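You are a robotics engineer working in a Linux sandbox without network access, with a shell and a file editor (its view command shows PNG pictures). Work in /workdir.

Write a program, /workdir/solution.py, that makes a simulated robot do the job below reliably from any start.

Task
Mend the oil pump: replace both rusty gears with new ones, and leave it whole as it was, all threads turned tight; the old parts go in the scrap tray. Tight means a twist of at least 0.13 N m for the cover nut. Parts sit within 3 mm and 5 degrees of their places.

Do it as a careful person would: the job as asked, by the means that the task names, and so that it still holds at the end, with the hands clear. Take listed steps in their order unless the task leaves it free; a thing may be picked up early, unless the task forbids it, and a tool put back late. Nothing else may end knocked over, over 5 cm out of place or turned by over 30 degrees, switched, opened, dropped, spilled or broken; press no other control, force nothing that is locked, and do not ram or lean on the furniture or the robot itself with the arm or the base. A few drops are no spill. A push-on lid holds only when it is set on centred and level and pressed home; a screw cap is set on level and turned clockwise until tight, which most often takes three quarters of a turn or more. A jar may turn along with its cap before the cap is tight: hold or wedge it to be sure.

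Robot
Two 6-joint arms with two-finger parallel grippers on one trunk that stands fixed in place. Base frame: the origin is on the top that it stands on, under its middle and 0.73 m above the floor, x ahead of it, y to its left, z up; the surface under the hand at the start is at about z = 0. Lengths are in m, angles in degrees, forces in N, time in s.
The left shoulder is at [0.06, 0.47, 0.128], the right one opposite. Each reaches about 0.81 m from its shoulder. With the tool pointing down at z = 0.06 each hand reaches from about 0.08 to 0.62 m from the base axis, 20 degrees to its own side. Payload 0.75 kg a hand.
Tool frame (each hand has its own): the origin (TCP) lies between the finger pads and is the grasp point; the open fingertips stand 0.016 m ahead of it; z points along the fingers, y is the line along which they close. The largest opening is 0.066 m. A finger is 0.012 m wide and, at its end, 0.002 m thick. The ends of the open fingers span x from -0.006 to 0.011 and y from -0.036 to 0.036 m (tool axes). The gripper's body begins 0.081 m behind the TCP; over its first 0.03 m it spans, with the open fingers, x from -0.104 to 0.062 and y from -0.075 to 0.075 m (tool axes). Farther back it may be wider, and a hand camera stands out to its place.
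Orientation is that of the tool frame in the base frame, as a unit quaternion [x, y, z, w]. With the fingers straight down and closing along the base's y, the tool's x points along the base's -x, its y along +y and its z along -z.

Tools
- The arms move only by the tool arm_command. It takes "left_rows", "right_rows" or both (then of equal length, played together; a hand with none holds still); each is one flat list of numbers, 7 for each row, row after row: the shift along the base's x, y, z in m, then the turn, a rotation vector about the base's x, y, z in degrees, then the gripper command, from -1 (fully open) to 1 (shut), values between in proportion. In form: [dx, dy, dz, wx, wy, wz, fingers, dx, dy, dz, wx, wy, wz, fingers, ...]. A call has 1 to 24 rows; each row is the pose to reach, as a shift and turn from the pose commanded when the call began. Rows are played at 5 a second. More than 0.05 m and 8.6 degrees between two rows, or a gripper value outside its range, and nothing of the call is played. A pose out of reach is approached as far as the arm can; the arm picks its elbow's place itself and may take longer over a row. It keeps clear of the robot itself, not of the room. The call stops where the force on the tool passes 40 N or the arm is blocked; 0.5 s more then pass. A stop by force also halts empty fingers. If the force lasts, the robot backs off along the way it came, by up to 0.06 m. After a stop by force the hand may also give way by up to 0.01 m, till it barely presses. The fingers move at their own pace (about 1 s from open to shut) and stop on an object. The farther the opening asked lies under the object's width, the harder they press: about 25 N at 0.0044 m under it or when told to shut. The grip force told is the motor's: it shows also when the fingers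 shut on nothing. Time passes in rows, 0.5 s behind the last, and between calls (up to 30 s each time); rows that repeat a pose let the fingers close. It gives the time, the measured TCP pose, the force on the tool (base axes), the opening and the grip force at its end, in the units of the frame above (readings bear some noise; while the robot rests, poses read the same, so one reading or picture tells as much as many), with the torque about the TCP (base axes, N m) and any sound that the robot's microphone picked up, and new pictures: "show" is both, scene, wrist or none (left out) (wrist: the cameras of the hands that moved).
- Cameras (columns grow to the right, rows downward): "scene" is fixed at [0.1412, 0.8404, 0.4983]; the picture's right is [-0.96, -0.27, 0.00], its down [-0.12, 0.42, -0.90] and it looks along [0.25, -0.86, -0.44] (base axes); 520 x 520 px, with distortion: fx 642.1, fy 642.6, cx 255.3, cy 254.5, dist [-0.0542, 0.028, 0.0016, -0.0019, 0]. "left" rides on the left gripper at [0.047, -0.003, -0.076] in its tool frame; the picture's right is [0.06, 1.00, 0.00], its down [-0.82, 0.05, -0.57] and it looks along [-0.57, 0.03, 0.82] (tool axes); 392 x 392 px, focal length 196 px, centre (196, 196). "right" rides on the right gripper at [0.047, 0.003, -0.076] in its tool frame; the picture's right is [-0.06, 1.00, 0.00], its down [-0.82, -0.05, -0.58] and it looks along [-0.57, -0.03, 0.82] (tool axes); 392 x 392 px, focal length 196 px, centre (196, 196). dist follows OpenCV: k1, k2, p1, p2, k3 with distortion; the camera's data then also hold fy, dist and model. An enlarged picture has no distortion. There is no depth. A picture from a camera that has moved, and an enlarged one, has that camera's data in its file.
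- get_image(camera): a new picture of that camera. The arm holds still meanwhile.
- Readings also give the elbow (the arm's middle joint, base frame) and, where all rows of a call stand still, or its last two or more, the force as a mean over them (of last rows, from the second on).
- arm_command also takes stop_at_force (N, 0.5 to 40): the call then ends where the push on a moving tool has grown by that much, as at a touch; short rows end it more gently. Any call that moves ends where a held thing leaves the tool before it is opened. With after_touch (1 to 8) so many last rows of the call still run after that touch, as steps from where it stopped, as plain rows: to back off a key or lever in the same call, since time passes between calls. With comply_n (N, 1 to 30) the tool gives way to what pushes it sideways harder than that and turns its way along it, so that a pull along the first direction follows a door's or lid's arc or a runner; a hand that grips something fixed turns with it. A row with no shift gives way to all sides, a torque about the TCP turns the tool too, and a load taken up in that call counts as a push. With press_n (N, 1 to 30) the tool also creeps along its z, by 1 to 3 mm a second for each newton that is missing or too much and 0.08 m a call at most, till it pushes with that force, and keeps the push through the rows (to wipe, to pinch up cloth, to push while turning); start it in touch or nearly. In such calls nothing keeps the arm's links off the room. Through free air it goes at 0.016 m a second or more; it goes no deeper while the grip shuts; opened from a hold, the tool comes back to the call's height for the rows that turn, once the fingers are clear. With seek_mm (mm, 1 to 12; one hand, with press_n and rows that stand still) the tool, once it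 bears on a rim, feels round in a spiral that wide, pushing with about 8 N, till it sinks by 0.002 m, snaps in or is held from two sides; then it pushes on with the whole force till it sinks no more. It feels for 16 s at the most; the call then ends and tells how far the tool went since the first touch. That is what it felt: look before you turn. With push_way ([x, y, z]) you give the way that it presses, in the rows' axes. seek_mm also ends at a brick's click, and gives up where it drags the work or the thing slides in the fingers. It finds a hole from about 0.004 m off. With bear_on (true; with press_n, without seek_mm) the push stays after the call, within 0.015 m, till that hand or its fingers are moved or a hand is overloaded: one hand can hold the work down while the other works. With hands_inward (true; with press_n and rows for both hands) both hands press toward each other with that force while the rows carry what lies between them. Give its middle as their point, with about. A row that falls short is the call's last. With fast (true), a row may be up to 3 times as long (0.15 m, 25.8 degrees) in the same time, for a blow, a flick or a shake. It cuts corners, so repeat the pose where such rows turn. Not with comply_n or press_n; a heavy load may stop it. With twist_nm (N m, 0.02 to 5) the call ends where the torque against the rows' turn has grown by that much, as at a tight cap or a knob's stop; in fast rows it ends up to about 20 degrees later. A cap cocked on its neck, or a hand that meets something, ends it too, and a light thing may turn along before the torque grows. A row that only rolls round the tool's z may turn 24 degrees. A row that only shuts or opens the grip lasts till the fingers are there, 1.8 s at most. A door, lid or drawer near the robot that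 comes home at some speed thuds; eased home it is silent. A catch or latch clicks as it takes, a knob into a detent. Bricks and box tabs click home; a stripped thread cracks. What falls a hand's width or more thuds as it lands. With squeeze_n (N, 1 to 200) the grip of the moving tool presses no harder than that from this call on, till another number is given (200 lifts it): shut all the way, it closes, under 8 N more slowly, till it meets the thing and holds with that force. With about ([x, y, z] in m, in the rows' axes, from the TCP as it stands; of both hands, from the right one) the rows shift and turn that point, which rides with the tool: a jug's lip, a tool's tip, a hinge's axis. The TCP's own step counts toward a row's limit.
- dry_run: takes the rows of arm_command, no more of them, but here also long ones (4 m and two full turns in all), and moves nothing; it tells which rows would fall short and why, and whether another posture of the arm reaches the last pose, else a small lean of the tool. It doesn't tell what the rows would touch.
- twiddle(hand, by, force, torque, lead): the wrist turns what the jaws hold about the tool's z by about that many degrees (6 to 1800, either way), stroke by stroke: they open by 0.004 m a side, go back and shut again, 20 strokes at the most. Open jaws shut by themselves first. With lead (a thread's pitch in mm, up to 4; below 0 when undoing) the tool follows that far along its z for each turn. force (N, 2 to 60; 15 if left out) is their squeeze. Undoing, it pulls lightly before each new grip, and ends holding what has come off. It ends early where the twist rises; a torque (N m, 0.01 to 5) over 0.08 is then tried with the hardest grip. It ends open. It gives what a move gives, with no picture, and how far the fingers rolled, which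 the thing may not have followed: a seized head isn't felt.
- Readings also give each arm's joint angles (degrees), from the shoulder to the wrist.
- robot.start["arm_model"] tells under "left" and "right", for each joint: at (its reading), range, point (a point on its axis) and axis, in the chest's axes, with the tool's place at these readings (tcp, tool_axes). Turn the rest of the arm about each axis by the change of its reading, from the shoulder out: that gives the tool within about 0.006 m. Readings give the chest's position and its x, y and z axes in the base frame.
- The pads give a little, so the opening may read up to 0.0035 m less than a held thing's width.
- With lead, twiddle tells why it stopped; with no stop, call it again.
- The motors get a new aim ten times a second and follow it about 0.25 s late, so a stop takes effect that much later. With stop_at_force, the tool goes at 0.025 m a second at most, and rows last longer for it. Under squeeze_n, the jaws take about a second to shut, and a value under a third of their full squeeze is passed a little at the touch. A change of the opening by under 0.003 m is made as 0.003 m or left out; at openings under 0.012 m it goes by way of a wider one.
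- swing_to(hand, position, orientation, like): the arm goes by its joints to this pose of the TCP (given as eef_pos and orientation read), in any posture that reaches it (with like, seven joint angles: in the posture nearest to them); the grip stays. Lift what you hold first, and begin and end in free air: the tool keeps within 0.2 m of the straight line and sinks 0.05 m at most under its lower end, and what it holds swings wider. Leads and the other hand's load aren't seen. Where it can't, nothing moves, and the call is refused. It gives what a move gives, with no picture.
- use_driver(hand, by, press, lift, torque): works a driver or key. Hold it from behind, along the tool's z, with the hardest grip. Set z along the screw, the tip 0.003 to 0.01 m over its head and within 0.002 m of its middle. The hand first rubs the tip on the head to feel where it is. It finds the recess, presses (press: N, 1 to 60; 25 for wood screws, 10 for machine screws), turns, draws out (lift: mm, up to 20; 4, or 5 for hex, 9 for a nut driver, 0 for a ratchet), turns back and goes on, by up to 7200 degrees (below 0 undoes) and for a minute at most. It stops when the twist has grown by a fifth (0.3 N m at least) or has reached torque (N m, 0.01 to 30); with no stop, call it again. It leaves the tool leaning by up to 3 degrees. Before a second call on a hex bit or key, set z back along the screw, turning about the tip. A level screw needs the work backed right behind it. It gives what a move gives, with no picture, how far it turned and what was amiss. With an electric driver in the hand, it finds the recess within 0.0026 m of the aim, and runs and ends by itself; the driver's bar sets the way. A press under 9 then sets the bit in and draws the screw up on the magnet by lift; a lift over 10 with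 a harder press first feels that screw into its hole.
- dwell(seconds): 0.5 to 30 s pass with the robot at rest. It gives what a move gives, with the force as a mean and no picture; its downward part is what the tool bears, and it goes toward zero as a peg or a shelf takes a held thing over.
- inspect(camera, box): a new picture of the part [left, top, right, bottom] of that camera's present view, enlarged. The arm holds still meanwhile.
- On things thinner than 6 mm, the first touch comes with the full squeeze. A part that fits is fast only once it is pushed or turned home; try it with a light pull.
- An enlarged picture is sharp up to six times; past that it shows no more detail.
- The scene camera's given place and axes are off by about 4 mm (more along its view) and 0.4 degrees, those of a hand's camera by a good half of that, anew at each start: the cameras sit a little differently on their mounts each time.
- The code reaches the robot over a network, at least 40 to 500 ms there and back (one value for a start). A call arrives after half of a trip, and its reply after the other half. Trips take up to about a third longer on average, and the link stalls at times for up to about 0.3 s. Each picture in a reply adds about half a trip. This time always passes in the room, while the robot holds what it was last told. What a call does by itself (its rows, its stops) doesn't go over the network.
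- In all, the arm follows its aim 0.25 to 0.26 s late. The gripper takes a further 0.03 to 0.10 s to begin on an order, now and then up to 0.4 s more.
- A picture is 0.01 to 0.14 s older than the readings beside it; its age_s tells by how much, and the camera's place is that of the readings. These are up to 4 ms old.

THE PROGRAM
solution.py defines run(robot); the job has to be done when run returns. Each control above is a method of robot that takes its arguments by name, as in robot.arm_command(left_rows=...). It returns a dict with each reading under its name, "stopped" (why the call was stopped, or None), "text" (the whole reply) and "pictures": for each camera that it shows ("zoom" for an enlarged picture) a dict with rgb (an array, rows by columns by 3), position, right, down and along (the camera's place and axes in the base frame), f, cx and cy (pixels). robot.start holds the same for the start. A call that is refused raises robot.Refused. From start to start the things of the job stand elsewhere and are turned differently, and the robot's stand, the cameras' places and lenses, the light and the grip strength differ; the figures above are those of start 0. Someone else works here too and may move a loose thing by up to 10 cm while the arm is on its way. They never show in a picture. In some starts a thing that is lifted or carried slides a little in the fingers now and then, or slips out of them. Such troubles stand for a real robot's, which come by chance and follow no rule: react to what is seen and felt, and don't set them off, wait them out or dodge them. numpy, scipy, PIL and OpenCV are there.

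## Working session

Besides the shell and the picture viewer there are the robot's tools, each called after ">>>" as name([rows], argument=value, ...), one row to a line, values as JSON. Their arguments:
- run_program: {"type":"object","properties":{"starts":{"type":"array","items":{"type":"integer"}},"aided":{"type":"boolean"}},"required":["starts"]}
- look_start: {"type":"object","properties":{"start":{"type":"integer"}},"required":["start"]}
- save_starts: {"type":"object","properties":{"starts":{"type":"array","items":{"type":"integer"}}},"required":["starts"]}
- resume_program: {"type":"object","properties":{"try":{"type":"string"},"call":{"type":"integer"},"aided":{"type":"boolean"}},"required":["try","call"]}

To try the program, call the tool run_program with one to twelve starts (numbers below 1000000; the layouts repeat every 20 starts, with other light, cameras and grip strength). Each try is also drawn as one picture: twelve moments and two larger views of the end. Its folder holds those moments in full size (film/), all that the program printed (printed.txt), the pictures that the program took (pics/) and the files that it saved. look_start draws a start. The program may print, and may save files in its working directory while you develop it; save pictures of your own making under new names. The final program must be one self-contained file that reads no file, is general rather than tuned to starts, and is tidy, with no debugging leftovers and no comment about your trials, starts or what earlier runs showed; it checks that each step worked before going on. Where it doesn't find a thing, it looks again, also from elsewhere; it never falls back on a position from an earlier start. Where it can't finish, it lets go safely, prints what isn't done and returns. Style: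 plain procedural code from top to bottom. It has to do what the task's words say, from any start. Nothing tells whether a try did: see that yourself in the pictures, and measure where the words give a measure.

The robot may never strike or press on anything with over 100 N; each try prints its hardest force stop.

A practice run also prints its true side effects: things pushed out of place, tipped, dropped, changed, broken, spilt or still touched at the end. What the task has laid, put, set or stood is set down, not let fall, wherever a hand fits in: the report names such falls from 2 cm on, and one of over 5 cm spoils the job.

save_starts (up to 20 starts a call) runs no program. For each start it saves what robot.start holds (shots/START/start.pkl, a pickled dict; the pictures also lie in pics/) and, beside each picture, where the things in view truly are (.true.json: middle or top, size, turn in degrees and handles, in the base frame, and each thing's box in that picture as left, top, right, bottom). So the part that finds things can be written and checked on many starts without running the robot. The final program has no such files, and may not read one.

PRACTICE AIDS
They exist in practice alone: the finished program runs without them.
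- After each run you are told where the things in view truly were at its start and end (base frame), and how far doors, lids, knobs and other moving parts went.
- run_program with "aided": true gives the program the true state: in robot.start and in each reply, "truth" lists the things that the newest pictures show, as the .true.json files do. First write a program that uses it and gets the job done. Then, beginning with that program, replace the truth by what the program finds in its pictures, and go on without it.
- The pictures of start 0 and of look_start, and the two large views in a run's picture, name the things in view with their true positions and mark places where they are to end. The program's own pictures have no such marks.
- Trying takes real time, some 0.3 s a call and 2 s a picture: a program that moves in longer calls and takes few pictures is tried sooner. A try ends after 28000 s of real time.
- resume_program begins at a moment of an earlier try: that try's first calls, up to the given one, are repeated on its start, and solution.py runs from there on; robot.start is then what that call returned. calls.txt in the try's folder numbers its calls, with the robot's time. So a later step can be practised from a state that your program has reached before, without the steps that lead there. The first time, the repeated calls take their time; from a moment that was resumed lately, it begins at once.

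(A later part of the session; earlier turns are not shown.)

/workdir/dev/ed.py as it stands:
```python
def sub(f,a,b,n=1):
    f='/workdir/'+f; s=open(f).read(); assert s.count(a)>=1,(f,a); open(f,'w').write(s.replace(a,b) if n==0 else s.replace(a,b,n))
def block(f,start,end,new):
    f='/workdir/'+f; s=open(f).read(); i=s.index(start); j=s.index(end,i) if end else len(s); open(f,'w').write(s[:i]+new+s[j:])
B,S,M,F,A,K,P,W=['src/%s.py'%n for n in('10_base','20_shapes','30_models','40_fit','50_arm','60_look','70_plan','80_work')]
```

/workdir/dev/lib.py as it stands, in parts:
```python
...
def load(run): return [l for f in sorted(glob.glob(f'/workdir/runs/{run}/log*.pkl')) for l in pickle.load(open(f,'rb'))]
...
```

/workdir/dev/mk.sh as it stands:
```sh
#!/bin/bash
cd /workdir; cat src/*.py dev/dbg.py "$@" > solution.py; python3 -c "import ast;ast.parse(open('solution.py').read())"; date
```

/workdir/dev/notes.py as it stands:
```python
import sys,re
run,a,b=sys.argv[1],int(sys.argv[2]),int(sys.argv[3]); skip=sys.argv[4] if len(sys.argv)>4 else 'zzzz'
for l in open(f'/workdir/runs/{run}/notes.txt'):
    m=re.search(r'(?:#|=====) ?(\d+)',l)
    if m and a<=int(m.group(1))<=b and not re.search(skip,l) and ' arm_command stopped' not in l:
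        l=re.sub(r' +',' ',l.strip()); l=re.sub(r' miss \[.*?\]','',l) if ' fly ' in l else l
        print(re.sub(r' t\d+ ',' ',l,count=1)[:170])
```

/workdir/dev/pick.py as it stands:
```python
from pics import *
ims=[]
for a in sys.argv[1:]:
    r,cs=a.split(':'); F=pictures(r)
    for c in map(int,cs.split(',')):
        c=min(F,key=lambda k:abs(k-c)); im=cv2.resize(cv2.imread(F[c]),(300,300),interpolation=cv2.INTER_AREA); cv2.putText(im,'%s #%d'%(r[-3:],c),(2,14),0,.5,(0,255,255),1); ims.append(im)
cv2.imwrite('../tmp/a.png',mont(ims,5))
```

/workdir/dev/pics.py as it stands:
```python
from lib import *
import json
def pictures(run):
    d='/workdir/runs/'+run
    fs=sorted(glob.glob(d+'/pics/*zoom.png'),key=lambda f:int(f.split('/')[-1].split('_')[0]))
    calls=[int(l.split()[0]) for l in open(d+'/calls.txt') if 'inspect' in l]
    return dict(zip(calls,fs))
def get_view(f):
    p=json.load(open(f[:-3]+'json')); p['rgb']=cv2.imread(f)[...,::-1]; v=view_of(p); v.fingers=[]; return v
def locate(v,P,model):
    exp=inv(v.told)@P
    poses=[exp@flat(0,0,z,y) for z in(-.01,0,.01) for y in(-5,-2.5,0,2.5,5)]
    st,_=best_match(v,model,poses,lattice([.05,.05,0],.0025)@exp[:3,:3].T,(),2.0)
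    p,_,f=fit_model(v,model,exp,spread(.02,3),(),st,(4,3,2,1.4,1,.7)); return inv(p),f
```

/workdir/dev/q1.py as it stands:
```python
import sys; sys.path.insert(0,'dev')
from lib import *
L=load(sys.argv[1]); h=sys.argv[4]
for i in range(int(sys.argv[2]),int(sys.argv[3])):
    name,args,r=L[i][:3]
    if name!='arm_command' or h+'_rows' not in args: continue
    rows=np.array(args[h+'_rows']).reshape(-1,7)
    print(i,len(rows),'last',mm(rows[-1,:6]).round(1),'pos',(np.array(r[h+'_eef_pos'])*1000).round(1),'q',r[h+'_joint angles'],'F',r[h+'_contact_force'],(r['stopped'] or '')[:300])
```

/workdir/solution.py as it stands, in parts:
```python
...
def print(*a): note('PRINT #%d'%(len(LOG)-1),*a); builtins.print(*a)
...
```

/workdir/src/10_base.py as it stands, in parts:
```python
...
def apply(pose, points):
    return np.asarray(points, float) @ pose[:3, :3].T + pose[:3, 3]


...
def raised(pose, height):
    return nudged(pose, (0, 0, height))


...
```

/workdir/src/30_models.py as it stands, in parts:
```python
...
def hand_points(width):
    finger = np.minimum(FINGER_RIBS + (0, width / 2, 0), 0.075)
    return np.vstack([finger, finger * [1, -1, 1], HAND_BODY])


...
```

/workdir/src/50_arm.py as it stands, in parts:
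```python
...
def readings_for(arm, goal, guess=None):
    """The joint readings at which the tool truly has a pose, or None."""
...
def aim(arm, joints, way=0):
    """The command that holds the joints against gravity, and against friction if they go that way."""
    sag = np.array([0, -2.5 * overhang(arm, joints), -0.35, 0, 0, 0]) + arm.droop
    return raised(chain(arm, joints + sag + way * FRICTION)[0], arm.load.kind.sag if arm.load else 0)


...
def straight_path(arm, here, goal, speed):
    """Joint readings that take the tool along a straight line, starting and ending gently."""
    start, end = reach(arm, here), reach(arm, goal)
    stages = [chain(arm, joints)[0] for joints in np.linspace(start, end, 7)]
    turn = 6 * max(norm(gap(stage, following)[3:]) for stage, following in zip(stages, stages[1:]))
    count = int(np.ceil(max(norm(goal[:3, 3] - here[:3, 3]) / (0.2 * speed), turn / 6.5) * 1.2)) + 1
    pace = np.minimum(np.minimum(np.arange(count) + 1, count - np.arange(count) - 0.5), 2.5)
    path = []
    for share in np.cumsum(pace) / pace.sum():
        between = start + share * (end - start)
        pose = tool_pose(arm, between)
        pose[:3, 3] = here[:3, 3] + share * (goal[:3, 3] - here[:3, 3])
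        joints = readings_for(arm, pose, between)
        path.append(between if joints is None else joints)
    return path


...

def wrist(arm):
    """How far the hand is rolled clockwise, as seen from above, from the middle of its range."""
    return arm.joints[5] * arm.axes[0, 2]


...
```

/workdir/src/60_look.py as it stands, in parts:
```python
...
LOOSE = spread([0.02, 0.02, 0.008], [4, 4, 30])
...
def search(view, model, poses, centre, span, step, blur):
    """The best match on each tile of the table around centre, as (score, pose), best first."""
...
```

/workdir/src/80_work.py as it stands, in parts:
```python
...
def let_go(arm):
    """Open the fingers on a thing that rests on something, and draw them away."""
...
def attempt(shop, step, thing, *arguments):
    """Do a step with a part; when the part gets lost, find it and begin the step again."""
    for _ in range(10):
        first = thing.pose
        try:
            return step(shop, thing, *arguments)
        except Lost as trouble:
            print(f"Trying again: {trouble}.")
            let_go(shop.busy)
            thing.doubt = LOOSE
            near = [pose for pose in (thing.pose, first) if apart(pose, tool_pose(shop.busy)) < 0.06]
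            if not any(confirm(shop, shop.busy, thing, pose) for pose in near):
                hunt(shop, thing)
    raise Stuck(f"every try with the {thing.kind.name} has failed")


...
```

```bash
cd /workdir && cat > dev/q3.py <<'P'
import sys,pickle,copy,types,numpy as np
run,a,b=sys.argv[1],int(sys.argv[2]),int(sys.argv[3])
G={'__name__':'x'}; exec(open('/workdir/runs/%s/solution.py'%run).read(),G)
L=G['_load'](run); G['RESUME']=(run,len(L))
class End(BaseException): pass
fo=G['follow']
def f(arm,path,*x,**k):
    r=fo(arm,path,*x,**k); n=len(G['LOG'])-1
    if n>b: raise End
    if n>=a or n%25==0: print(n,arm.name[0],'want-got',(path[-1]-arm.joints).round(1),'droop',arm.droop.round(1),'q',arm.joints.round(),'z',round(G['tool_pose'](arm)[2,3]*1000),round(G['tool_pose'](arm,path[-1])[2,3]*1000),flush=True)
    return r
G['follow']=f
try: G['experiment'](G['Spy'](types.SimpleNamespace(start=L[0][2],Refused=KeyError)))
except End: pass
P
time python3 dev/q3.py 028_start160 414 455; sed -n 1,42p src/30_models.py
```

```text
hem
25 l want-got [ 0.1 -0.2 -0.7  0.5  1.  -0. ] droop [-0.2  0.1 -0.2  0.1  0.2 -0.2] q [ 68.  25.  58.  -4.  95. -23.] z 215 221
100 l want-got [-0.2 -0.3  0.6  0.4 -0.7 -0.3] droop [ 0.1 -0.4  0.1  0.1  0.4 -0.1] q [76. 24. 93. -4. 63.  5.] z 43 42
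150 r want-got [ 0.1  0.2 -0.1 -0.3  0.3  0.2] droop [ 0.1  0.  -0.2 -0.2  0.5 -0.1] q [ 63.  31.  71.   4.  79. 149.] z 92 90
200 l want-got [-0.1  0.3 -0.   0.3 -0.  -0.3] droop [-0.1 -0.1  0.3  0.2 -0.3 -0.2] q [ 70.   8. 123.  -5.  48. -30.] z 21 19
250 l want-got [ 0.  -0.   0.1 -0.   0.   0. ] droop [-0.2 -0.4  0.3  0.4 -0.1 -0.2] q [ 28.   6. 116.  -4.  58. -24.] z 63 63
300 l want-got [ 0.   0.2 -0.6  0.1  0.5  0.1] droop [-0.1 -0.3 -0.   0.4  0.2 -0.2] q [ 56.  20.  89.  17.  62. -73.] z 110 111
Trying again: laid in a corner.
325 l want-got [ 0.  -0.2  0.1  0.1 -0.2 -0. ] droop [-0.  -0.3  0.2  0.5  0.  -0.4] q [ 75.  13. 116.  19.  52. -10.] z 32 33
Trying again: the gear slipped out of the fingers.
375 l want-got [ 0.3  0.  -0.3 -0.4  0.4  0.6] droop [ 0.1 -1.   0.8 -0.  -0.3  0.3] q [77. 21. 87. 11. 78. 62.] z 109 109
400 l want-got [-0.1  0.  -0.1  0.   0.1  0. ] droop [-0.2 -0.5  0.2  0.3  0.3 -0.3] q [ 71.  27.  78. -19.  75. -81.] z 101 102
414 l want-got [-1.2  0.9 -1.2  0.3  0.3 -0.9] droop [-0.5 -0.3 -0.2  0.4  0.6 -0.4] q [ 10. -28. 108.  -3.  99. -22.] z 276 279
416 r want-got [ 0.5  0.5  2.2 -6.2 -2.8  6.6] droop [-0.2  0.3  0.4  0.2 -0.   0.1] q [  59.   21.   94.  -36.   34. -124.] z 120 110
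418 r want-got [ 0.4  0.8  1.5 -7.8 -1.4  8. ] droop [-0.2  0.6  0.7 -0.1 -0.3  0.3] q [  59.   25.   97.  -46.   28. -113.] z 68 59
420 r want-got [ 0.4  0.6  1.1 -7.4 -1.6  7.8] droop [-0.   0.8  0.9 -0.3 -0.5  0.6] q [  59.   26.   97.  -47.   28. -112.] z 61 56
421 r want-got [ 0.3  0.6  1.  -8.2 -1.   8.8] droop [ 0.1  0.9  1.2 -0.5 -0.8  0.8] q [  59.   26.   98.  -47.   27. -113.] z 60 56
422 r want-got [ 0.2  0.2  0.7 -7.5 -0.9  7.8] droop [ 0.1  1.   1.4 -0.8 -1.   1.1] q [  60.   26.   98.  -47.   27. -112.] z 55 56
423 r want-got [ 0.1  0.3  0.4 -7.5 -0.5  7.8] droop [ 0.1  1.1  1.5 -1.  -1.1  1.3] q [  60.   26.   98.  -47.   27. -112.] z 54 56
424 r want-got [ 0.2  0.2  0.4 -7.6 -0.6  8.4] droop [ 0.1  1.1  1.6 -1.3 -1.3  1.5] q [  60.   26.   98.  -47.   27. -112.] z 53 56
425 r want-got [ 0.4  0.3  0.2 -7.5  0.1  8.1] droop [ 0.2  1.1  1.7 -1.5 -1.3  1.8] q [  59.   26.   98.  -47.   26. -112.] z 53 56
426 r want-got [ 0.3  0.2  0.2 -7.  -0.2  7.6] droop [ 0.3  1.2  1.8 -1.7 -1.3  2. ] q [  60.   26.   98.  -48.   27. -112.] z 53 56
427 r want-got [ 0.2  0.2  0.1 -6.2  0.   6.4] droop [ 0.4  1.3  1.8 -2.  -1.3  2.3] q [  60.   26.   98.  -49.   26. -110.] z 53 56
428 r want-got [ 0.1  0.3  0.  -6.  -0.1  6.5] droop [ 0.4  1.4  1.8 -2.2 -1.3  2.5] q [  60.   26.   99.  -49.   27. -110.] z 53 56
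429 r want-got [ 0.1  0.2  0.  -5.7 -0.1  6. ] droop [ 0.4  1.4  1.8 -2.5 -1.3  2.7] q [  60.   26.   99.  -49.   27. -110.] z 53 56
430 r want-got [ 0.   0.2  0.  -5.4 -0.2  5.7] droop [ 0.4  1.5  1.8 -2.7 -1.3  3. ] q [  60.   26.   99.  -49.   27. -110.] z 53 56
431 r want-got [ 0.   0.1  0.2 -5.5 -0.3  5.7] droop [ 0.4  1.6  1.8 -2.9 -1.3  3.2] q [  60.   26.   98.  -49.   27. -110.] z 53 56
432 r want-got [ 0.1  0.1  0.1 -5.2  0.   6.3] droop [ 0.4  1.6  1.8 -3.2 -1.3  3.5] q [  60.   27.   98.  -50.   26. -110.] z 53 56
433 r want-got [ 0.2  0.1  0.3 -5.7 -0.1  6.9] droop [ 0.4  1.6  1.8 -3.4 -1.3  3.7] q [  60.   27.   98.  -49.   27. -111.] z 53 56
434 r want-got [ 0.1  0.1  0.2 -4.9 -0.   5.9] droop [ 0.4  1.6  1.9 -3.7 -1.3  3.9] q [  60.   27.   98.  -50.   26. -110.] z 53 56
435 r want-got [ 0.   0.   0.  -4.1 -0.   4.9] droop [ 0.4  1.6  1.9 -3.9 -1.3  4.2] q [  60.   27.   98.  -51.   26. -109.] z 53 56
436 r want-got [ 0.   0.1  0.  -4.  -0.   4.1] droop [ 0.4  1.6  1.9 -4.1 -1.3  4.4] q [  60.   27.   99.  -51.   26. -108.] z 53 56
437 r want-got [ 0.1  0.1  0.  -4.5 -0.   5.7] droop [ 0.4  1.6  1.9 -4.4 -1.3  4.7] q [  60.   27.   98.  -50.   26. -110.] z 53 56
438 r want-got [-0.   0.   0.1 -4.2 -0.3  4.8] droop [ 0.4  1.6  1.9 -4.6 -1.3  4.9] q [  60.   27.   98.  -51.   27. -109.] z 53 56
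439 r want-got [ 0.   0.  -0.1 -3.7 -0.   4.6] droop [ 0.4  1.6  1.9 -4.9 -1.3  5.1] q [  60.   27.   99.  -51.   26. -109.] z 53 56
440 r want-got [-0.1  0.1 -0.  -2.7  0.   3. ] droop [ 0.4  1.6  1.9 -5.1 -1.3  5.4] q [  60.   27.   99.  -52.   26. -107.] z 54 56
441 r want-got [-0.1 -0.1  0.1 -3.  -0.1  3.3] droop [ 0.4  1.6  1.9 -5.3 -1.3  5.6] q [  60.   27.   98.  -52.   27. -107.] z 53 56
442 r want-got [-0.1 -0.1  0.  -3.  -0.   3.3] droop [ 0.4  1.6  1.9 -5.6 -1.3  5.9] q [  60.   27.   99.  -52.   26. -107.] z 53 56
443 r want-got [-0.1 -0.  -0.  -2.6  0.1  2.9] droop [ 0.4  1.6  1.9 -5.8 -1.3  6.1] q [  60.   27.   99.  -52.   26. -107.] z 53 56
Trying again: the fingers do not get to the gear.
446 r want-got [-0.  -1.2  0.5  0.1 -1.1  0.2] droop [ 0.4  1.3  2.  -5.8 -1.5  6.2] q [  60.   23.   94.  -38.   34. -124.] z 99 108
449 r want-got [-0.  -0.7  0.5  0.1 -1.1  0.2] droop [ 0.4  1.3  2.  -5.8 -1.8  6.2] q [  60.   23.   93.  -37.   36. -125.] z 103 108
450 r want-got [ 0.3 -0.4 -0.4  1.8  1.3 -1.3] droop [ 0.5  1.2  1.9 -5.5 -1.5  6. ] q [ 82.  13. 108. -50.  45. -97.] z 109 111
451 r want-got [-0.4 -0.4  0.5 -3.8 -2.5  3.8] droop [ 0.4  1.1  2.  -5.5 -1.8  6.2] q [  72.    6.  119.  -15.   15. -159.] z 105 111
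453 r want-got [-14.4   9.6 -15.1  33.8   4.4 152.3] droop [ 0.4  1.1  2.  -5.5 -1.8  6.2] q [ 62.  10. 113.   3.  19. -18.] z 96 110
454 r want-got [-15.    9.8 -15.7  37.8   4.3 124.9] droop [ 0.4  1.1  2.  -5.5 -1.8  6.2] q [ 63.  10. 114.  -1.  19.   9.] z 94 110
Stopped: the right arm is held up. Not done: fit a new gear; put the cover back; tighten a cover nut; tighten a cover nut.


# ---------------------------------------------------------------- models of the things
# A model gives the edge samples that can be seen from an eye point, in the thing's own frame.

BODY = rounded(0.0631, 0.0272, 0.020, 5)
PLATE = rectangle(0.0923, 0.0482)
BOLTS = rectangle(0.0823, 0.0382)
HEXAGON = ngon(0, 0, 0.00987, 6, 30)
TRAY_RIM = rounded(0.085, 0.060, 0.012, 3)
TOOTH = np.array([[11.08, -1.34], [13.9, -1.38], [17.12, -0.8], [17.12, 0.8], [13.9, 1.38], [11.08, 1.34]]) / 1000
TEETH = [flat(0, 0, 0, 36 * k) for k in range(10)]
OTHER_END = frame((0, 0, GEAR_HEIGHT), (180, 0, 0))
GEAR_RIM = np.vstack([TOOTH @ tooth[:2, :2].T for tooth in TEETH])
FINGER_LINES = np.array([[[7.31, 0.01, 16.43], [-1.63, -0.09, 16.2]],
                         [[-1.93, -0.11, 15.91], [-24.03, 6.07, -44.46]],
                         [[7.57, 2.36, 16.2], [15.9, 20.21, -25.0]],
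                         [[1.32, 1.89, -1.8], [-10.47, 5.07, -34.51]]]) / 1000
FINGER_CORNERS = np.array([[8.5, -1, 17], [-3, -1, 17], [8.5, 3, 17], [-3, 3, 17],
                           [-31, 6, -60], [-31, 45, -60], [24, 45, -60], [24, 6, -60]]) / 1000

STUD_SOLIDS = [prism(ngon(x, 0, 0.005), 0, STUD_TOP) for x in (STUD_X, -STUD_X)]
PUMP_SOLIDS = [prism(BODY, 0, BODY_TOP - 0.001), *STUD_SOLIDS,
               *[prism(ngon(*bolt, 0.005), 0, 0.012) for bolt in BOLTS],
               prism(rectangle(0.011, 0.014) + (0, 0.042), 0.018, 0.042),
               prism(rectangle(0.009, 0.011) + (-0.0345, -0.038), 0.016, 0.034)]
COVER_SOLIDS = [prism(BODY, 0, COVER_HEIGHT)]
NUT_SOLIDS = [prism(HEXAGON, 0, 0.010), prism(ngon(0, 0, 0.0078), 0, NUT_HEIGHT)]
FLANGE_SOLID = prism(ngon(0, 0, 0.011, 24), -0.0003, 0.0015)
GEAR_SOLIDS = [prism(ngon(0, 0, 0.006), 0.001, 0.053), prism(ngon(0, 0, 0.0112, 20), 0.0145, 0.039),
               *[prism(rectangle(0.0168, 0.0014), 0.015, 0.039) @ tooth for tooth in TEETH[:5]]]
TRAY_SOLIDS = [prism(rectangle(*half) + side * np.array(middle), 0, TRAY_HEIGHT) for side in (1, -1)
               for half, middle in (((0.085, 0.002), (0, 0.058)), ((0.002, 0.060), (0.083, 0)))]
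ROBOT_SOLIDS = [prism(ngon(0, 0, 0.045), 0, 1), prism(ngon(0, 0, 0.06), 0, 0.03),
                *[prism(ngon(0.06, y, 0.07), 0, 0.2) for y in (0.47, -0.47)]]
FINGER_RIBS = np.vstack([line(FINGER_CORNERS[tip], FINGER_CORNERS[root], 20)[:, :3]
                         for tip, root in ((0, 7), (1, 4), (2, 6), (3, 5))])
HAND_BODY = np.vstack([*[outline(rectangle(0.083, 0.075) - (0.021, 0), z, 0.02) for z in (-0.081, -0.111)],
                       outline(rectangle(0.025, 0.025) + (0.052, 0), -0.058, 0.015),
                       circle(0, 0, -0.2, 0.05, 12)])[:, :3]


real	3m33.919s
user	3m53.892s
sys	0m6.103s
```

```bash
cd /workdir && grep -n " fly r\|settle\|STOPPED\|arm_command\|lower" runs/028_start160/notes.txt | awk -F: '$1>170 && $1<292' | cut -c1-190 | head -50; python3 - <<'P'
import sys; sys.path.insert(0,'/workdir/dev')
from lib import *
L=load('028_start160')
for i in (415,416): print(L[i][2]['text'][:900])
P
```

```text
173:#258 t470 fly r (394.3 49.1 109.6) h121 lean45 q[24, 11, 111, 5, 104, 2] miss [ 1.6 -2.1  0.6 -0.2  0.  -0.2] calls 1 
176:#262 t476 settle True calls 1 miss [ 0.4 -0.7 -0.   1.1  1.  -0.4] 
180:#268 t492 fly r (148.9 -73.5 48.8) h-90 lean43 q[51, 26, 100, 41, 81, -135] miss [ 1.2 -2.  -0.9 -0.4 -0.4 -0. ] calls 3 
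182:#273 t498 lower above 1.4 calls 3 miss [-0.4 -2.  -1.4 -0.1 -0.   0.5] w11.0 F[-1.3, -1.7, 2.0] M[0.08, 0.01, -0.09] 
189:#279 t519 fly r (467.5 60.3 277.4) h130 lean1 q[7, -27, 107, 3, 102, -22] miss [0.3 2.6 2.4 0.5 0.3 0.2] calls 2 
193:#288 t537 settle True calls 4 miss [ 0.5  0.1  0.7  0.4 -0.2  0.3] 
199:#297 t554 lower above 1.3 calls 2 miss [ 0.3 -0.6 -1.3 -0.3 -0.4 -0. ] w33.8 F[-1.7, 2.7, -0.1] M[0.04, 0.01, -0.01] 
222:#317 t638 settle True calls 1 miss [-0.2  0.4 -1.2 -0.  -0.   0.1] 
228:#326 t655 lower above 0.8 calls 2 miss [ 0.8 -0.  -0.8  0.4 -1.4 -0. ] w33.6 F[-1.2, 1.6, 1.2] M[0.14, 0.0, -0.09] 
232:#332 t672 fly r (-22.5 -179.7 109.6) h-150 lean39 q[76, 22, 91, 37, 38, -56] miss [-0.1 -1.1  1.7 -0.1  0.4 -0. ] calls 1 
235:#337 t682 settle True calls 2 miss [ 0.5 -0.5  0.3  0.2  0.   0.3] 
237:# 339 STOPPED stopped in row 7 (right hand): the held thing left the tool; the commanded pose is now the measured one
238:# 339 arm_command stopped in row 7 (right hand): the held thing left the tool; the commanded pose is now the measured one
242:#345 t698 fly r (465.6 60.9 289.7) h130 lean1 q[7, -27, 105, 4, 103, -23] miss [ 2.2  2.2 -9.7 -0.5 -0.7 -0.4] calls 1 
259:#358 t764 settle True calls 3 miss [-0.3  0.1  0.8  0.5 -0.1 -0. ] 
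265:#370 t785 lower above -0.8 calls 3 miss [-0.5  0.9  0.8  0.5 -1.1  0.1] w11.0 F[-0.8, 5.0, -0.4] M[-0.12, -0.04, 0.01] 
271:#381 t801 settle True calls 3 miss [-0.4 -0.1 -1.   0.2  0.5 -0.3] 
281:#400 t829 settle False calls 8 miss [-0.6  1.4  0.9 -1.  -0.2 -0.5] 
282:#407 t838 lower above -1.1 calls 7 miss [-0.3  1.   1.1 -1.9 -0.3 -0.1] w11.0 F[-0.2, 1.8, 0.7] M[-0.09, 0.06, 0.01] 
289:#416 t864 fly r (32.5 111.6 120.2) h-49 lean43 q[59, 21, 94, -36, 34, -124] miss [-1.  -1.4 -9.9  1.3  1.3  0.1] calls 2 
time_s: 860.4
left_eef_pos: [0.2693, 0.4449, 0.2718]
left_orientation: [0.264, 0.964, 0.026, 0.007]
left_contact_force: [-1.4, 0.1, 0.9]
left_moment: [0.0, 0.18, 0.01]
left_grip_width: 0.0239
left_grip_force: 0.1
left_joint angles: [9.5, -28.2, 0.0, 108.4, -2.9, 98.6, -21.6]
left_elbow: [-0.0279, 0.485, 0.421]
right_eef_pos: [0.3426, -0.1782, 0.1752]
right_orientation: [0.897, -0.364, 0.241, -0.075]
right_contact_force: [-3.5, -5.7, -1.7]
right_moment: [-0.14, 0.15, -0.13]
right_grip_width: 0.0239
right_grip_force: 0.1
right_joint angles: [58.3, 0.7, 0.0, 104.3, -29.0, 64.0, -67.2]
right_elbow: [0.0931, -0.4159, 0.427]
right joints allow a turn about the tool's z of: [240.0, -100.0]
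chest position: [-0.0001, 0.0001, 0.1281]
chest axes: [[1.0, 0.0, 0.0], [0.0, 1.0, 0.0], [0.0, 0.0, 1.0]]
time_s: 864.3
left_eef_pos: [0.2693, 0.4449, 0.2718]
left_orientation: [0.264, 0.964, 0.026, 0.007]
left_contact_force: [-1.9, 0.6, 0.0]
left_moment: [-0.04, 0.18, -0.01]
left_grip_width: 0.0239
left_grip_force: 0.0
left_joint angles: [9.5, -28.2, 0.0, 108.4, -2.9, 98.6, -21.6]
left_elbow: [-0.0279, 0.485, 0.421]
right_eef_pos: [0.3954, -0.0323, 0.1138]
right_orientation: [0.909, 0.227, 0.337, -0.092]
right_contact_force: [0.3, 0.6, -0.9]
right_moment: [0.0, 0.01, -0.02]
right_grip_width: 0.0239
right_grip_force: 0.0
right_joint angles: [59.3, 20.6, 0.0, 93.7, -35.6, 34.2, -124.6]
right_elbow: [0.1418, -0.3311, 0.3881]
right joints allow a turn about the tool's z of: [300.0, -50.0]
chest position: [-0.0001, 0.0001, 0.1281]
chest axes: [[1.0, 0.0, 0.0], [0.0, 1.0, 0.0], [0.0, 0.0, 1.0]]
```

```bash
cd /workdir && cat > dev/q4.py <<'P'
import glob,re
for f in sorted(glob.glob('runs/0[12]*/notes.txt')):
    L=open(f).read().split('\n')
    for k,l in enumerate(L):
        m=re.search(r'# (\d+) STOPPED .*\((l|r)\w+ hand\): (.{25})',l)
        if m and 'twist' not in l and 'torque' not in l:
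            nxt=[re.sub(r' +',' ',re.search(r'(#\d+).*(miss \[.*?\])',x).expand(r'\1 \2')) for x in L[k:] if ' fly '+m.group(2) in x and 'miss' in x][:2]
            print(f[5:17],m.group(1),m.group(3),nxt)
P
python3 dev/q4.py | cut -c1-200 | tail -40; grep -h STOPPED runs/028*/notes.txt | sed 's/.*hand)://' | cut -c1-200 | sed 's/[0-9.]\+/N/g' | sort | uniq -c
```

```text
022_start120 309 the force on the tool pas ['#316 miss [-1.3 -1.3 -4.9 -0.8 1. 0. ]', '#319 miss [-0.8 -1.4 -4.1 -0.3 0.4 -0.1]']
023_start132 330 the held thing left the t ['#337 miss [ 0.4 -0.8 -12.4 -0.1 1.6 -0.3]', '#343 miss [ 3.1 -1.4 -8.3 -0.2 1.2 -0.2]']
023_start134 242 the held thing left the t ['#250 miss [ -0.3 -0.3 -10. -0. 1.6 -0.2]', '#264 miss [-0.6 -0.4 -3.2 0.4 0. -0. ]']
023_start134 374 the force on the tool pas ['#381 miss [-1.1 -0.4 4.7 -0.4 -0.6 -0. ]', '#384 miss [ 0.2 -0.9 3.1 -0.6 -0.7 0.4]']
023_start134 391 the held thing left the t ['#398 miss [-0.5 -1. 0.2 -0.2 0.2 0.2]', '#406 miss [-0.8 -0.9 -3.7 -0. 0.4 -0.2]']
023_start151 242 the held thing left the t ['#250 miss [ -1.4 2.6 -11.7 0.1 1.2 0. ]', '#266 miss [-1.2 -0.3 -4.4 0.4 0.2 0.1]']
024_start132 207 the force on the tool pas []
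024_start147 219 the held thing left the t ['#227 miss [ -0. 0.4 -13.9 -0.2 1.6 0.2]', '#243 miss [ 0.4 -0.4 -4.6 0.2 -0. 0. ]']
024_start147 270 the held thing left the t ['#278 miss [-0.2 0.7 4.4 0.3 -0.2 0.2]', '#296 miss [-1.6 -1. -6. 1. 0.2 0. ]']
024_start150 359 the force on the tool pas ['#367 miss [-8.1 -4.2 7.9 1.1 1.4 2.4]', '#376 miss [-1.9 -1.5 4.2 1.6 -1. 0.6]']
025_start150 461 the force on the tool pas ['#472 miss [ 0.6 -0.5 -3.4 0.4 -0.2 -0.3]', '#481 miss [ 1.1 0.2 -3.4 0.2 -0.3 -0.4]']
025_start150 463 the force on the tool pas ['#472 miss [ 0.6 -0.5 -3.4 0.4 -0.2 -0.3]', '#481 miss [ 1.1 0.2 -3.4 0.2 -0.3 -0.4]']
025_start150 464 the force on the tool pas ['#472 miss [ 0.6 -0.5 -3.4 0.4 -0.2 -0.3]', '#481 miss [ 1.1 0.2 -3.4 0.2 -0.3 -0.4]']
025_start150 466 the force on the tool pas ['#472 miss [ 0.6 -0.5 -3.4 0.4 -0.2 -0.3]', '#481 miss [ 1.1 0.2 -3.4 0.2 -0.3 -0.4]']
025_start156 304 the held thing left the t ['#312 miss [-0.1 1.4 -7.1 0.2 0.8 0.1]', '#336 miss [-0.4 0.9 3.5 0.5 -0.3 0.2]']
025_start156 328 the held thing left the t ['#336 miss [-0.4 0.9 3.5 0.5 -0.3 0.2]', '#353 miss [-0.6 1.5 -7.8 -0.7 0. -0.1]']
027_start143 575 the force on the tool pas ['#587 miss [ 3.2 0.6 5.2 -0.3 0.6 -0.2]', '#600 miss [ 3.6 -1.2 2.6 0.4 0.6 -1.4]']
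027_start143 580 the force on the tool pas ['#587 miss [ 3.2 0.6 5.2 -0.3 0.6 -0.2]', '#600 miss [ 3.6 -1.2 2.6 0.4 0.6 -1.4]']
027_start143 581 the force on the tool pas ['#587 miss [ 3.2 0.6 5.2 -0.3 0.6 -0.2]', '#600 miss [ 3.6 -1.2 2.6 0.4 0.6 -1.4]']
027_start143 591 the force on the tool pas ['#600 miss [ 3.6 -1.2 2.6 0.4 0.6 -1.4]', '#619 miss [1.3 1.2 4.8 0. 0.1 0.7]']
027_start143 592 the force on the tool pas ['#600 miss [ 3.6 -1.2 2.6 0.4 0.6 -1.4]', '#619 miss [1.3 1.2 4.8 0. 0.1 0.7]']
027_start143 593 the force on the tool pas ['#600 miss [ 3.6 -1.2 2.6 0.4 0.6 -1.4]', '#619 miss [1.3 1.2 4.8 0. 0.1 0.7]']
027_start143 606 the force on the tool pas ['#619 miss [1.3 1.2 4.8 0. 0.1 0.7]', '#627 miss [ 0.9 0.1 4.4 0.9 1.7 -0.8]']
027_start143 607 the force on the tool pas ['#619 miss [1.3 1.2 4.8 0. 0.1 0.7]', '#627 miss [ 0.9 0.1 4.4 0.9 1.7 -0.8]']
027_start143 609 the force on the tool pas ['#619 miss [1.3 1.2 4.8 0. 0.1 0.7]', '#627 miss [ 0.9 0.1 4.4 0.9 1.7 -0.8]']
027_start143 610 the force on the tool pas ['#619 miss [1.3 1.2 4.8 0. 0.1 0.7]', '#627 miss [ 0.9 0.1 4.4 0.9 1.7 -0.8]']
027_start143 611 the force on the tool pas ['#619 miss [1.3 1.2 4.8 0. 0.1 0.7]', '#627 miss [ 0.9 0.1 4.4 0.9 1.7 -0.8]']
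027_start143 612 the force on the tool pas ['#619 miss [1.3 1.2 4.8 0. 0.1 0.7]', '#627 miss [ 0.9 0.1 4.4 0.9 1.7 -0.8]']
027_start156 405 the held thing left the t ['#412 miss [-0.2 -0.4 -6. -0.5 -0.7 -0.4]', '#425 miss [-0.1 -1. -2.7 0.5 0.1 -0.5]']
027_start156 446 the force on the tool pas ['#454 miss [ 0.2 -1. 5.7 -0.2 1. -0.7]', '#460 miss [ 1.2 0.1 0.2 -0.1 -0.1 -0.3]']
027_start156 447 the force on the tool pas ['#454 miss [ 0.2 -1. 5.7 -0.2 1. -0.7]', '#460 miss [ 1.2 0.1 0.2 -0.1 -0.1 -0.3]']
027_start156 448 the force on the tool pas ['#454 miss [ 0.2 -1. 5.7 -0.2 1. -0.7]', '#460 miss [ 1.2 0.1 0.2 -0.1 -0.1 -0.3]']
027_start166 176 the held thing left the t ['#183 miss [-0.9 -1. -7.9 -0.4 -0.8 0.1]', '#196 miss [ 0.4 2.5 -3.3 0.5 -0.2 0.2]']
027_start171 219 the held thing left the t ['#226 miss [ 0.2 0.6 -11.5 -0.1 1.4 0.3]', '#232 miss [ 0.9 1.8 -9.7 0.3 1.2 0.4]']
028_start156 195 the held thing left the t ['#201 miss [ 0.9 -0.4 -3.2 -0.2 -0.9 0. ]', '#211 miss [ 0.8 1.1 -4. 0.1 0.1 -0.2]']
028_start156 235 the held thing left the t ['#242 miss [ 1.1 0.4 -10.1 0.5 1.3 0.1]', '#248 miss [ 1.5 1.5 -5.2 0. 1. -0. ]']
028_start160 339 the held thing left the t ['#345 miss [ 2.2 2.2 -9.7 -0.5 -0.7 -0.4]', '#416 miss [-1. -1.4 -9.9 1.3 1.3 0.1]']
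028_start160 453 the force on the tool pas []
028_start160 454 the force on the tool pas []
028_start173 234 the held thing left the t ['#242 miss [ -0.6 0.4 -11.3 -0. 1.6 -0.2]', '#257 miss [-0.7 -0.2 -4.2 0.2 0.2 -0.1]']
      2  the force on the tool passed its limit at N N (the readings are from after the stop); the commanded pose is now the measured one
      4  the held thing left the tool; the commanded pose is now the measured one
     16  the torque grew by the amount asked; the commanded pose is now the measured one
```

```bash
cd /workdir && python3 - <<'P'
import sys; sys.path.insert(0,'dev')
from ed import *
sub(A,'''def wrist(arm):''','''def reckon_command(arm):
    """A stop resets the commanded pose; tell it from where the arm hangs after a move through free air."""
    arm.command = aim(arm, arm.joints)


def wrist(arm):''')
sub(W,'''            let_go(shop.busy)
            thing.doubt = LOOSE''','''            let_go(shop.busy)
            reckon_command(shop.busy)
            thing.doubt = LOOSE''')
sub(A,'''    """Joint readings that take the tool along a straight line, starting and ending gently."""
    start, end''','''    """Joint readings that take the tool along a straight line, gently at the ends, without the hand dipping."""
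    def bottom(pose):
        return apply(pose, hand_points(0))[:, 2].min()

    start, end''')
sub(A,'''        joints = readings_for(arm, pose, between)
''','''        joints = readings_for(arm, raised(pose, max(0, min(bottom(here), bottom(goal)) - bottom(pose))), between)
''')
P
dev/final.sh; for r in 156 158 164 173 166; do echo == $r; grep -B3 "PRINT.*Trying again: the \(nut\|gear is not\|gear did not\|cover did not\)" runs/028_start$r/notes.txt | sed 's/  */ /g' | cut -c1-170; done
```

```text
unused ['run']
long []
1781 lines
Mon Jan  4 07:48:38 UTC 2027
== 156
#318 t576 measure_hold True 0.63 change [ 0.1 -0. -0. 0. 0. 0.2] (-304.5 10.6 28.9 y89.9 t1.7) ERR [ 0.3 2.9 -0.1] y-0 tilt 2 
#324 t584 lower above 3.7 calls 5 miss [ 32. -2.7 -3.7 -2.1 -11.7 -0.1] w11.3 F[-0.4, -1.2, -3.5] M[-0.1, 0.04, 0.06] 
#328 t588 recognise gear False 0.03 (-344.7 14.2 4.0 y90.1 t0.0) ERR [-27.3 27.9 9. ] y3 tilt 90 
PRINT #328 Trying again: the gear did not stay where it was set down.
== 158
#241 t414 measure_hold True 0.6 change [ 0. -0. -0.1 0.2 -0. -0.1] (90.8 -195.9 21.9 y-0.2 t0.3) ERR [-4.6 -0.8 1.9] y-0 tilt 179 
#244 t418 lower above 8.3 calls 2 miss [-0.4 -0.5 -8.3 -0. 0.4 -0. ] w54.0 F[-2.0, -6.7, 6.4] M[0.2, 0.01, 0.0] 
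#248 t422 recognise cover False 0.33 (90.6 -194.5 0.0 y0.0 t0.0) ERR [-3.8 -0.6 -7. ] y0 tilt 174 
PRINT #248 Trying again: the cover did not stay where it was set down.
--
#295 t487 fly l (-21.2 2.3 115.3) h13 lean6 q[62, 39, 54, -2, 83, -11] miss [ 0.3 -0.6 -5.4 -0.2 0.4 0.2] calls 1 
#296 t487 sight_pump True 0.66 moved [ 0.2 -0.3 -0.6 0. 0.1 0.2] 
#297 t487 recognise gear False -0.01 (-17.4 2.8 8.9 y-4.5 t5.5) TRUTH none 
PRINT #297 Trying again: the gear is not in its place.
--
#389 t633 fly l (-483.5 -10.4 275.6) h55 lean1 q[8, -27, 107, -2, 101, -23] miss [-1.5 1.5 4.1 0.1 0.4 0.7] calls 1 
#390 t637 fly r (63.9 -111.7 108.9) h161 lean0 q[67, 9, 102, 3, 66, -11] miss [-0.1 -0.6 0.2 -0.2 -0.2 -0.2] calls 1 
#391 t637 recognise gear False 0.01 (65.7 -113.0 0.0 y17.1 t0.0) TRUTH none 
PRINT #391 Trying again: the gear is not in its place.
--
#561 t941 choose_grip cost 0.2 right slant 0 
#562 t944 fly r (4.3 -102.1 106.8) h150 lean0 q[69, 19, 87, 3, 71, 3] miss [ 1.3 0.1 2.3 0.1 -0.2 -0. ] calls 1 
#563 t944 recognise nut False 0.0 (7.5 -103.1 0.0 y-60.2 t0.1) TRUTH none 
PRINT #563 Trying again: the nut is not in its place.
== 164
#460 t916 fly r (106.9 34.0 109.0) h-120 lean15 q[56, 8, 104, -14, 62, -91] miss [ 0.5 -0.4 0.6 0.2 -0.4 0.5] calls 1 
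#461 t916 recognise gear True 0.47 (124.8 64.6 16.0 y-65.3 t88.8) ERR [-0.2 -0.9 -0.4] y-0 tilt 90 
#463 t921 recognise gear False 0.03 (124.8 64.6 16.0 y-65.3 t88.8) ERR [-50.1 -82.7 -1.4] y-9 tilt 90 
PRINT #463 Trying again: the gear is not between the fingers.
== 173
#689 t1499 fly l (-3.0 -105.3 108.8) h32 lean0 q[77, 10, 100, 2, 71, 14] miss [-0.2 1.1 0.3 0. -0.2 -2.3] calls 2 
#690 t1499 recognise nut True 0.69 (-6.0 -105.3 -0.1 y-60.7 t0.1) ERR [ 1.7 -0.5 -0.1] y0 tilt 0 
#692 t1505 recognise nut False 0.0 (-6.0 -105.3 -0.1 y-60.7 t0.1) ERR [-74. 22.3 -0.1] y-4 tilt 0 
PRINT #692 Trying again: the nut is not between the fingers.
== 166
#250 t453 measure_hold True 0.2 change [-0. 0.1 0.2 -0.2 0.2 0. ] (-157.1 -107.1 37.0 y-131.4 t90.0) ERR [4.5 0.4 5. ] y6 tilt 88 
#255 t462 lower above -4.7 calls 4 miss [ 1.8 3.5 4.7 0.2 -1.7 -0. ] w11.5 F[-1.0, 2.6, 3.5] M[-0.12, -0.14, 0.14] 
#259 t466 recognise gear False 0.21 (-158.7 -110.0 10.7 y-132.6 t88.4) ERR [-4. -3.6 -6.6] y-1 tilt 90 
PRINT #259 Trying again: the gear did not stay where it was set down.
```

```bash
cd /workdir && python3 dev/notes.py 028_start156 308 332 sight_pump; python3 dev/q1.py 028_start156 316 327 left; echo; python3 dev/notes.py 028_start158 212 256 "sight_pump\|detect" | grep -v "sight_pump\|detect"; grep "recognise cover" runs/028_start158/notes.txt | tail -2 | cut -c1-150; cd dev; python3 pick.py 028_start156:315,318,328,330 028_start158:222,226,229,241,248,251
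```

```text
#311 settle True calls 6 miss [ 0.4 -0.2 1.1 -1. 0.6 0.3]
#312 take_hold l (17.4 -0.0 70.3) h8 lean1 q[77, 35, 69, -3, 77, 4] w11.3 F[0.7, -4.2, 1.4] M[0.06, 0.04, 0.0]
#314 measure_hold True 0.68 change [-3.7 0.3 1.5 -0.3 -3.5 -0.3] (19.1 1.7 88.4 y9.0 t3.0) ERR [-0.8 -0.4 -0.6] y0 tilt 3
#314 lift l (17.8 0.3 148.1) h8 lean1 q[77, 34, 56, -3, 92, 4] w11.3 F[0.7, -4.9, -2.1] M[-0.03, -0.05, 0.0]
#315 fly l (-299.3 11.5 183.4) h89 lean2 q[68, -28, 126, 0, 86, 76] calls 1
#316 recognise scrap tray True 0.77 (-270.6 21.3 0.1 y0.0 t0.0) ERR [-1.3 2.6 -0.4] y0 tilt 0
#317 fly l (-303.1 10.6 88.7) h90 lean3 q[67, -23, 141, 0, 65, 75] calls 1
#318 measure_hold True 0.63 change [ 0.1 -0. -0. 0. 0. 0.2] (-304.5 10.6 28.9 y89.9 t1.7) ERR [ 0.3 2.9 -0.1] y-0 tilt 2
#324 lower above 3.7 calls 5 miss [ 32. -2.7 -3.7 -2.1 -11.7 -0.1] w11.3 F[-0.4, -1.2, -3.5] M[-0.1, 0.04, 0.06]
#328 recognise gear False 0.03 (-344.7 14.2 4.0 y90.1 t0.0) ERR [-27.3 27.9 9. ] y3 tilt 90
PRINT #328 Trying again: the gear did not stay where it was set down.
#332 recognise gear False 0.03 (-344.7 14.2 4.0 y90.1 t0.0) ERR [-27.3 27.9 9. ] y3 tilt 90
#332 confirm gear False from (-344.7 14.2 4.0 y90.1 t0.0)
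317 10 last [ -1.    4.8 -93.2  -0.3   0.4  -0.3] pos [132.7 294.9  86.4] q [67.3, -22.9, 0.0, 141.1, 0.1, 65.4, 75.1] F [1.1, -1.0, -3.7] 
319 5 last [ -0.4   1.1 -15.4   0.    0.2   0.2] pos [133.1 295.4  71.6] q [66.9, -21.3, 0.0, 143.1, 0.4, 61.6, 74.4] F [2.6, -5.7, -0.9] 
320 3 last [-0.2  3.4  1.1  1.6 -0.3 -0.1] pos [131.9 301.   71. ] q [67.5, -21.0, 0.0, 143.2, -0.6, 63.2, 75.7] F [0.9, -1.1, -5.0] 
321 3 last [-1.4  6.  -1.6  2.4  0.1  0.2] pos [131.4 307.7  69.9] q [67.6, -20.4, 0.0, 143.2, -1.3, 64.8, 76.3] F [0.2, 0.8, -5.1] 
322 3 last [-0.7  7.  -1.6  2.6  0.4  0.2] pos [130.3 314.5  68.8] q [67.8, -19.7, 0.0, 143.2, -2.0, 66.6, 76.9] F [-1.0, 0.8, -4.0] 
323 3 last [-1.3  7.1 -1.6  2.6  0.3 -0. ] pos [129.9 320.8  67.5] q [67.9, -18.9, 0.0, 143.1, -2.6, 68.1, 77.4] F [-0.9, 1.2, -4.8] 
324 3 last [-0.3  6.  -1.6  2.   0.1  0.1] pos [130.2 324.7  66.4] q [68.0, -18.4, 0.0, 143.1, -3.2, 69.0, 77.8] F [-0.4, -1.2, -3.5] 
325 1 last [ 0.7  2.9  1.4  0.7 -0.2 -0. ] pos [130.7 327.1  67.7] q [68.0, -18.5, 0.0, 143.1, -3.7, 69.6, 78.0] F [2.7, -4.5, -5.7] 
326 1 last [0. 0. 0. 0. 0. 0.] pos [130.3 328.6  68. ] q [68.0, -18.5, 0.0, 143.1, -3.8, 70.0, 78.1] F [0.5, 0.3, -2.6] 

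#213 settle True calls 3 miss [ 0.3 0.6 -0.3 -0.7 0.8 0.1]
#214 take_hold r (-3.5 -0.6 71.9) h180 lean1 q[60, 32, 72, 2, 72, -37] w54.0 F[-3.5, -6.2, -0.3] M[0.25, -0.04, -0.02]
#216 measure_hold True 0.66 change [ 0.5 -0.2 -0. -0.2 0. -0. ] (0.3 -0.4 95.0 y0.1 t0.5) ERR [-0.7 -0.3 -0. ] y0 tilt 1
#216 lift r (-3.3 -0.7 114.7) h180 lean1 q[60, 31, 67, 2, 80, -37] w54.0 F[-0.9, -2.4, -3.5] M[0.08, -0.1, -0.03]
#217 INJECT cover (40.0 -27.1 94.3 y-0.1 t0.7)
PRINT #219 Trying again: the cover slipped out of the fingers.
#223 recognise cover False 0.07 (41.6 -27.8 94.5 y-0.1 t1.1) TRUTH none
#223 confirm cover False from (41.6 -27.8 94.5 y-0.1 t1.1)
#224 recognise cover False 0.27 (0.0 0.0 52.0 y0.0 t0.0) TRUTH none
#224 confirm cover False from (0.0 0.0 52.0 y0.0 t0.0)
#225 fly r (43.6 -28.1 255.2) h-180 lean0 q[59, 19, 59, 2, 99, -38] calls 1
#228 recognise cover True 0.58 (2.1 -98.8 -1.6 y30.7 t0.7) TRUTH none
#228 confirm cover True from (2.0 -98.8 -2.9 y30.8 t1.1)
#228 hunt cover(2.1 -98.8 0.7 y30.7 t0.7)TRUTH none cpu 24.2
# 229 get_image taken
#229 WHERE pump cover []
#229 choose_grip cost 0.6 right slant 1
#230 fly r (-0.3 -98.4 108.8) h-150 lean1 q[69, 20, 86, 3, 70, -58] calls 1
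#231 recognise cover True 0.59 (0.5 -98.8 0.3 y31.0 t0.9) TRUTH none
#233 recognise cover True 0.64 (-0.3 -99.2 0.3 y31.0 t0.4) TRUTH none
#234 settle True calls 1 miss [-0.2 -0.3 0.1 -0.2 0.1 0.3]
#235 take_hold r (-2.5 -100.6 19.8) h-149 lean0 q[70, 27, 93, 3, 58, -58] w54.0 F[-0.3, -2.3, 0.0] M[0.36, -0.09, -0.04]
#237 measure_hold True 0.68 change [ 0.4 -0.2 7.4 0.2 0.1 -0.3] (1.1 -98.8 85.6 y31.2 t0.6) ERR [-2.5 -1.1 0.6] y0 tilt 179
#237 lift r (-1.7 -100.4 112.4) h-149 lean1 q[69, 21, 84, 3, 73, -58] w54.0 F[0.7, 2.3, -4.5] M[0.0, -0.02, 0.01]
#240 fly r (87.8 -195.8 48.6) h180 lean0 q[78, 5, 120, 3, 52, -18] calls 3
#241 measure_hold True 0.6 change [ 0. -0. -0.1 0.2 -0. -0.1] (90.8 -195.9 21.9 y-0.2 t0.3) ERR [-4.6 -0.8 1.9] y-0 tilt 179
#244 lower above 8.3 calls 2 miss [-0.4 -0.5 -8.3 -0. 0.4 -0. ] w54.0 F[-2.0, -6.7, 6.4] M[0.2, 0.01, 0.0]
#248 recognise cover False 0.33 (90.6 -194.5 0.0 y0.0 t0.0) ERR [-3.8 -0.6 -7. ] y0 tilt 174
PRINT #248 Trying again: the cover did not stay where it was set down.
#252 recognise cover True 0.66 (89.3 -194.5 9.1 y-0.1 t6.8) ERR [-4.3 -0.4 2. ] y-0 tilt 174
#252 confirm cover True from (90.6 -194.5 0.0 y0.0 t0.0)
#252 choose_grip cost 0.2 right slant 7
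#253 fly r (87.5 -193.4 109.0) h-180 lean7 q[76, -4, 119, 7, 56, -23] calls 1
#254 recognise cover True 0.66 (89.1 -194.6 9.1 y-0.0 t6.9) ERR [-4.5 -0.5 2.1] y-0 tilt 174
#256 recognise cover True 0.62 (88.3 -194.8 8.9 y0.1 t6.9) ERR [-5.4 -0.7 1.9] y0 tilt 174
#535 t914 recognise cover True 0.6 (-42.2 -164.1 0.1 y0.2 t0.2) TRUTH none 
#561 t941 recognise cover True 0.68 (-0.1 0.1 52.0 y0.1 t0.6) TRUTH none 
```

View /workdir/tmp/a.png

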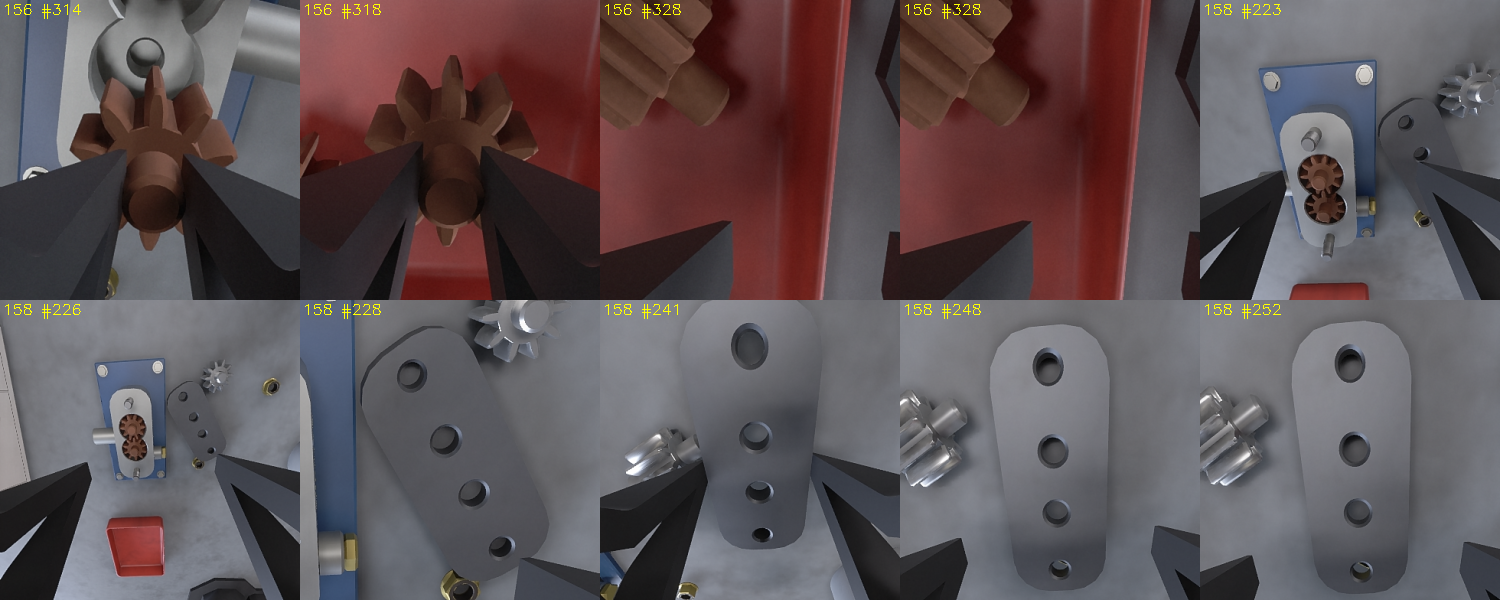

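```bash
cd /workdir && rm -rf old/src10 && cp -r src old/src10 && dev/mk.sh dev/full.py
```

```text
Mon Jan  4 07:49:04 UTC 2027
```

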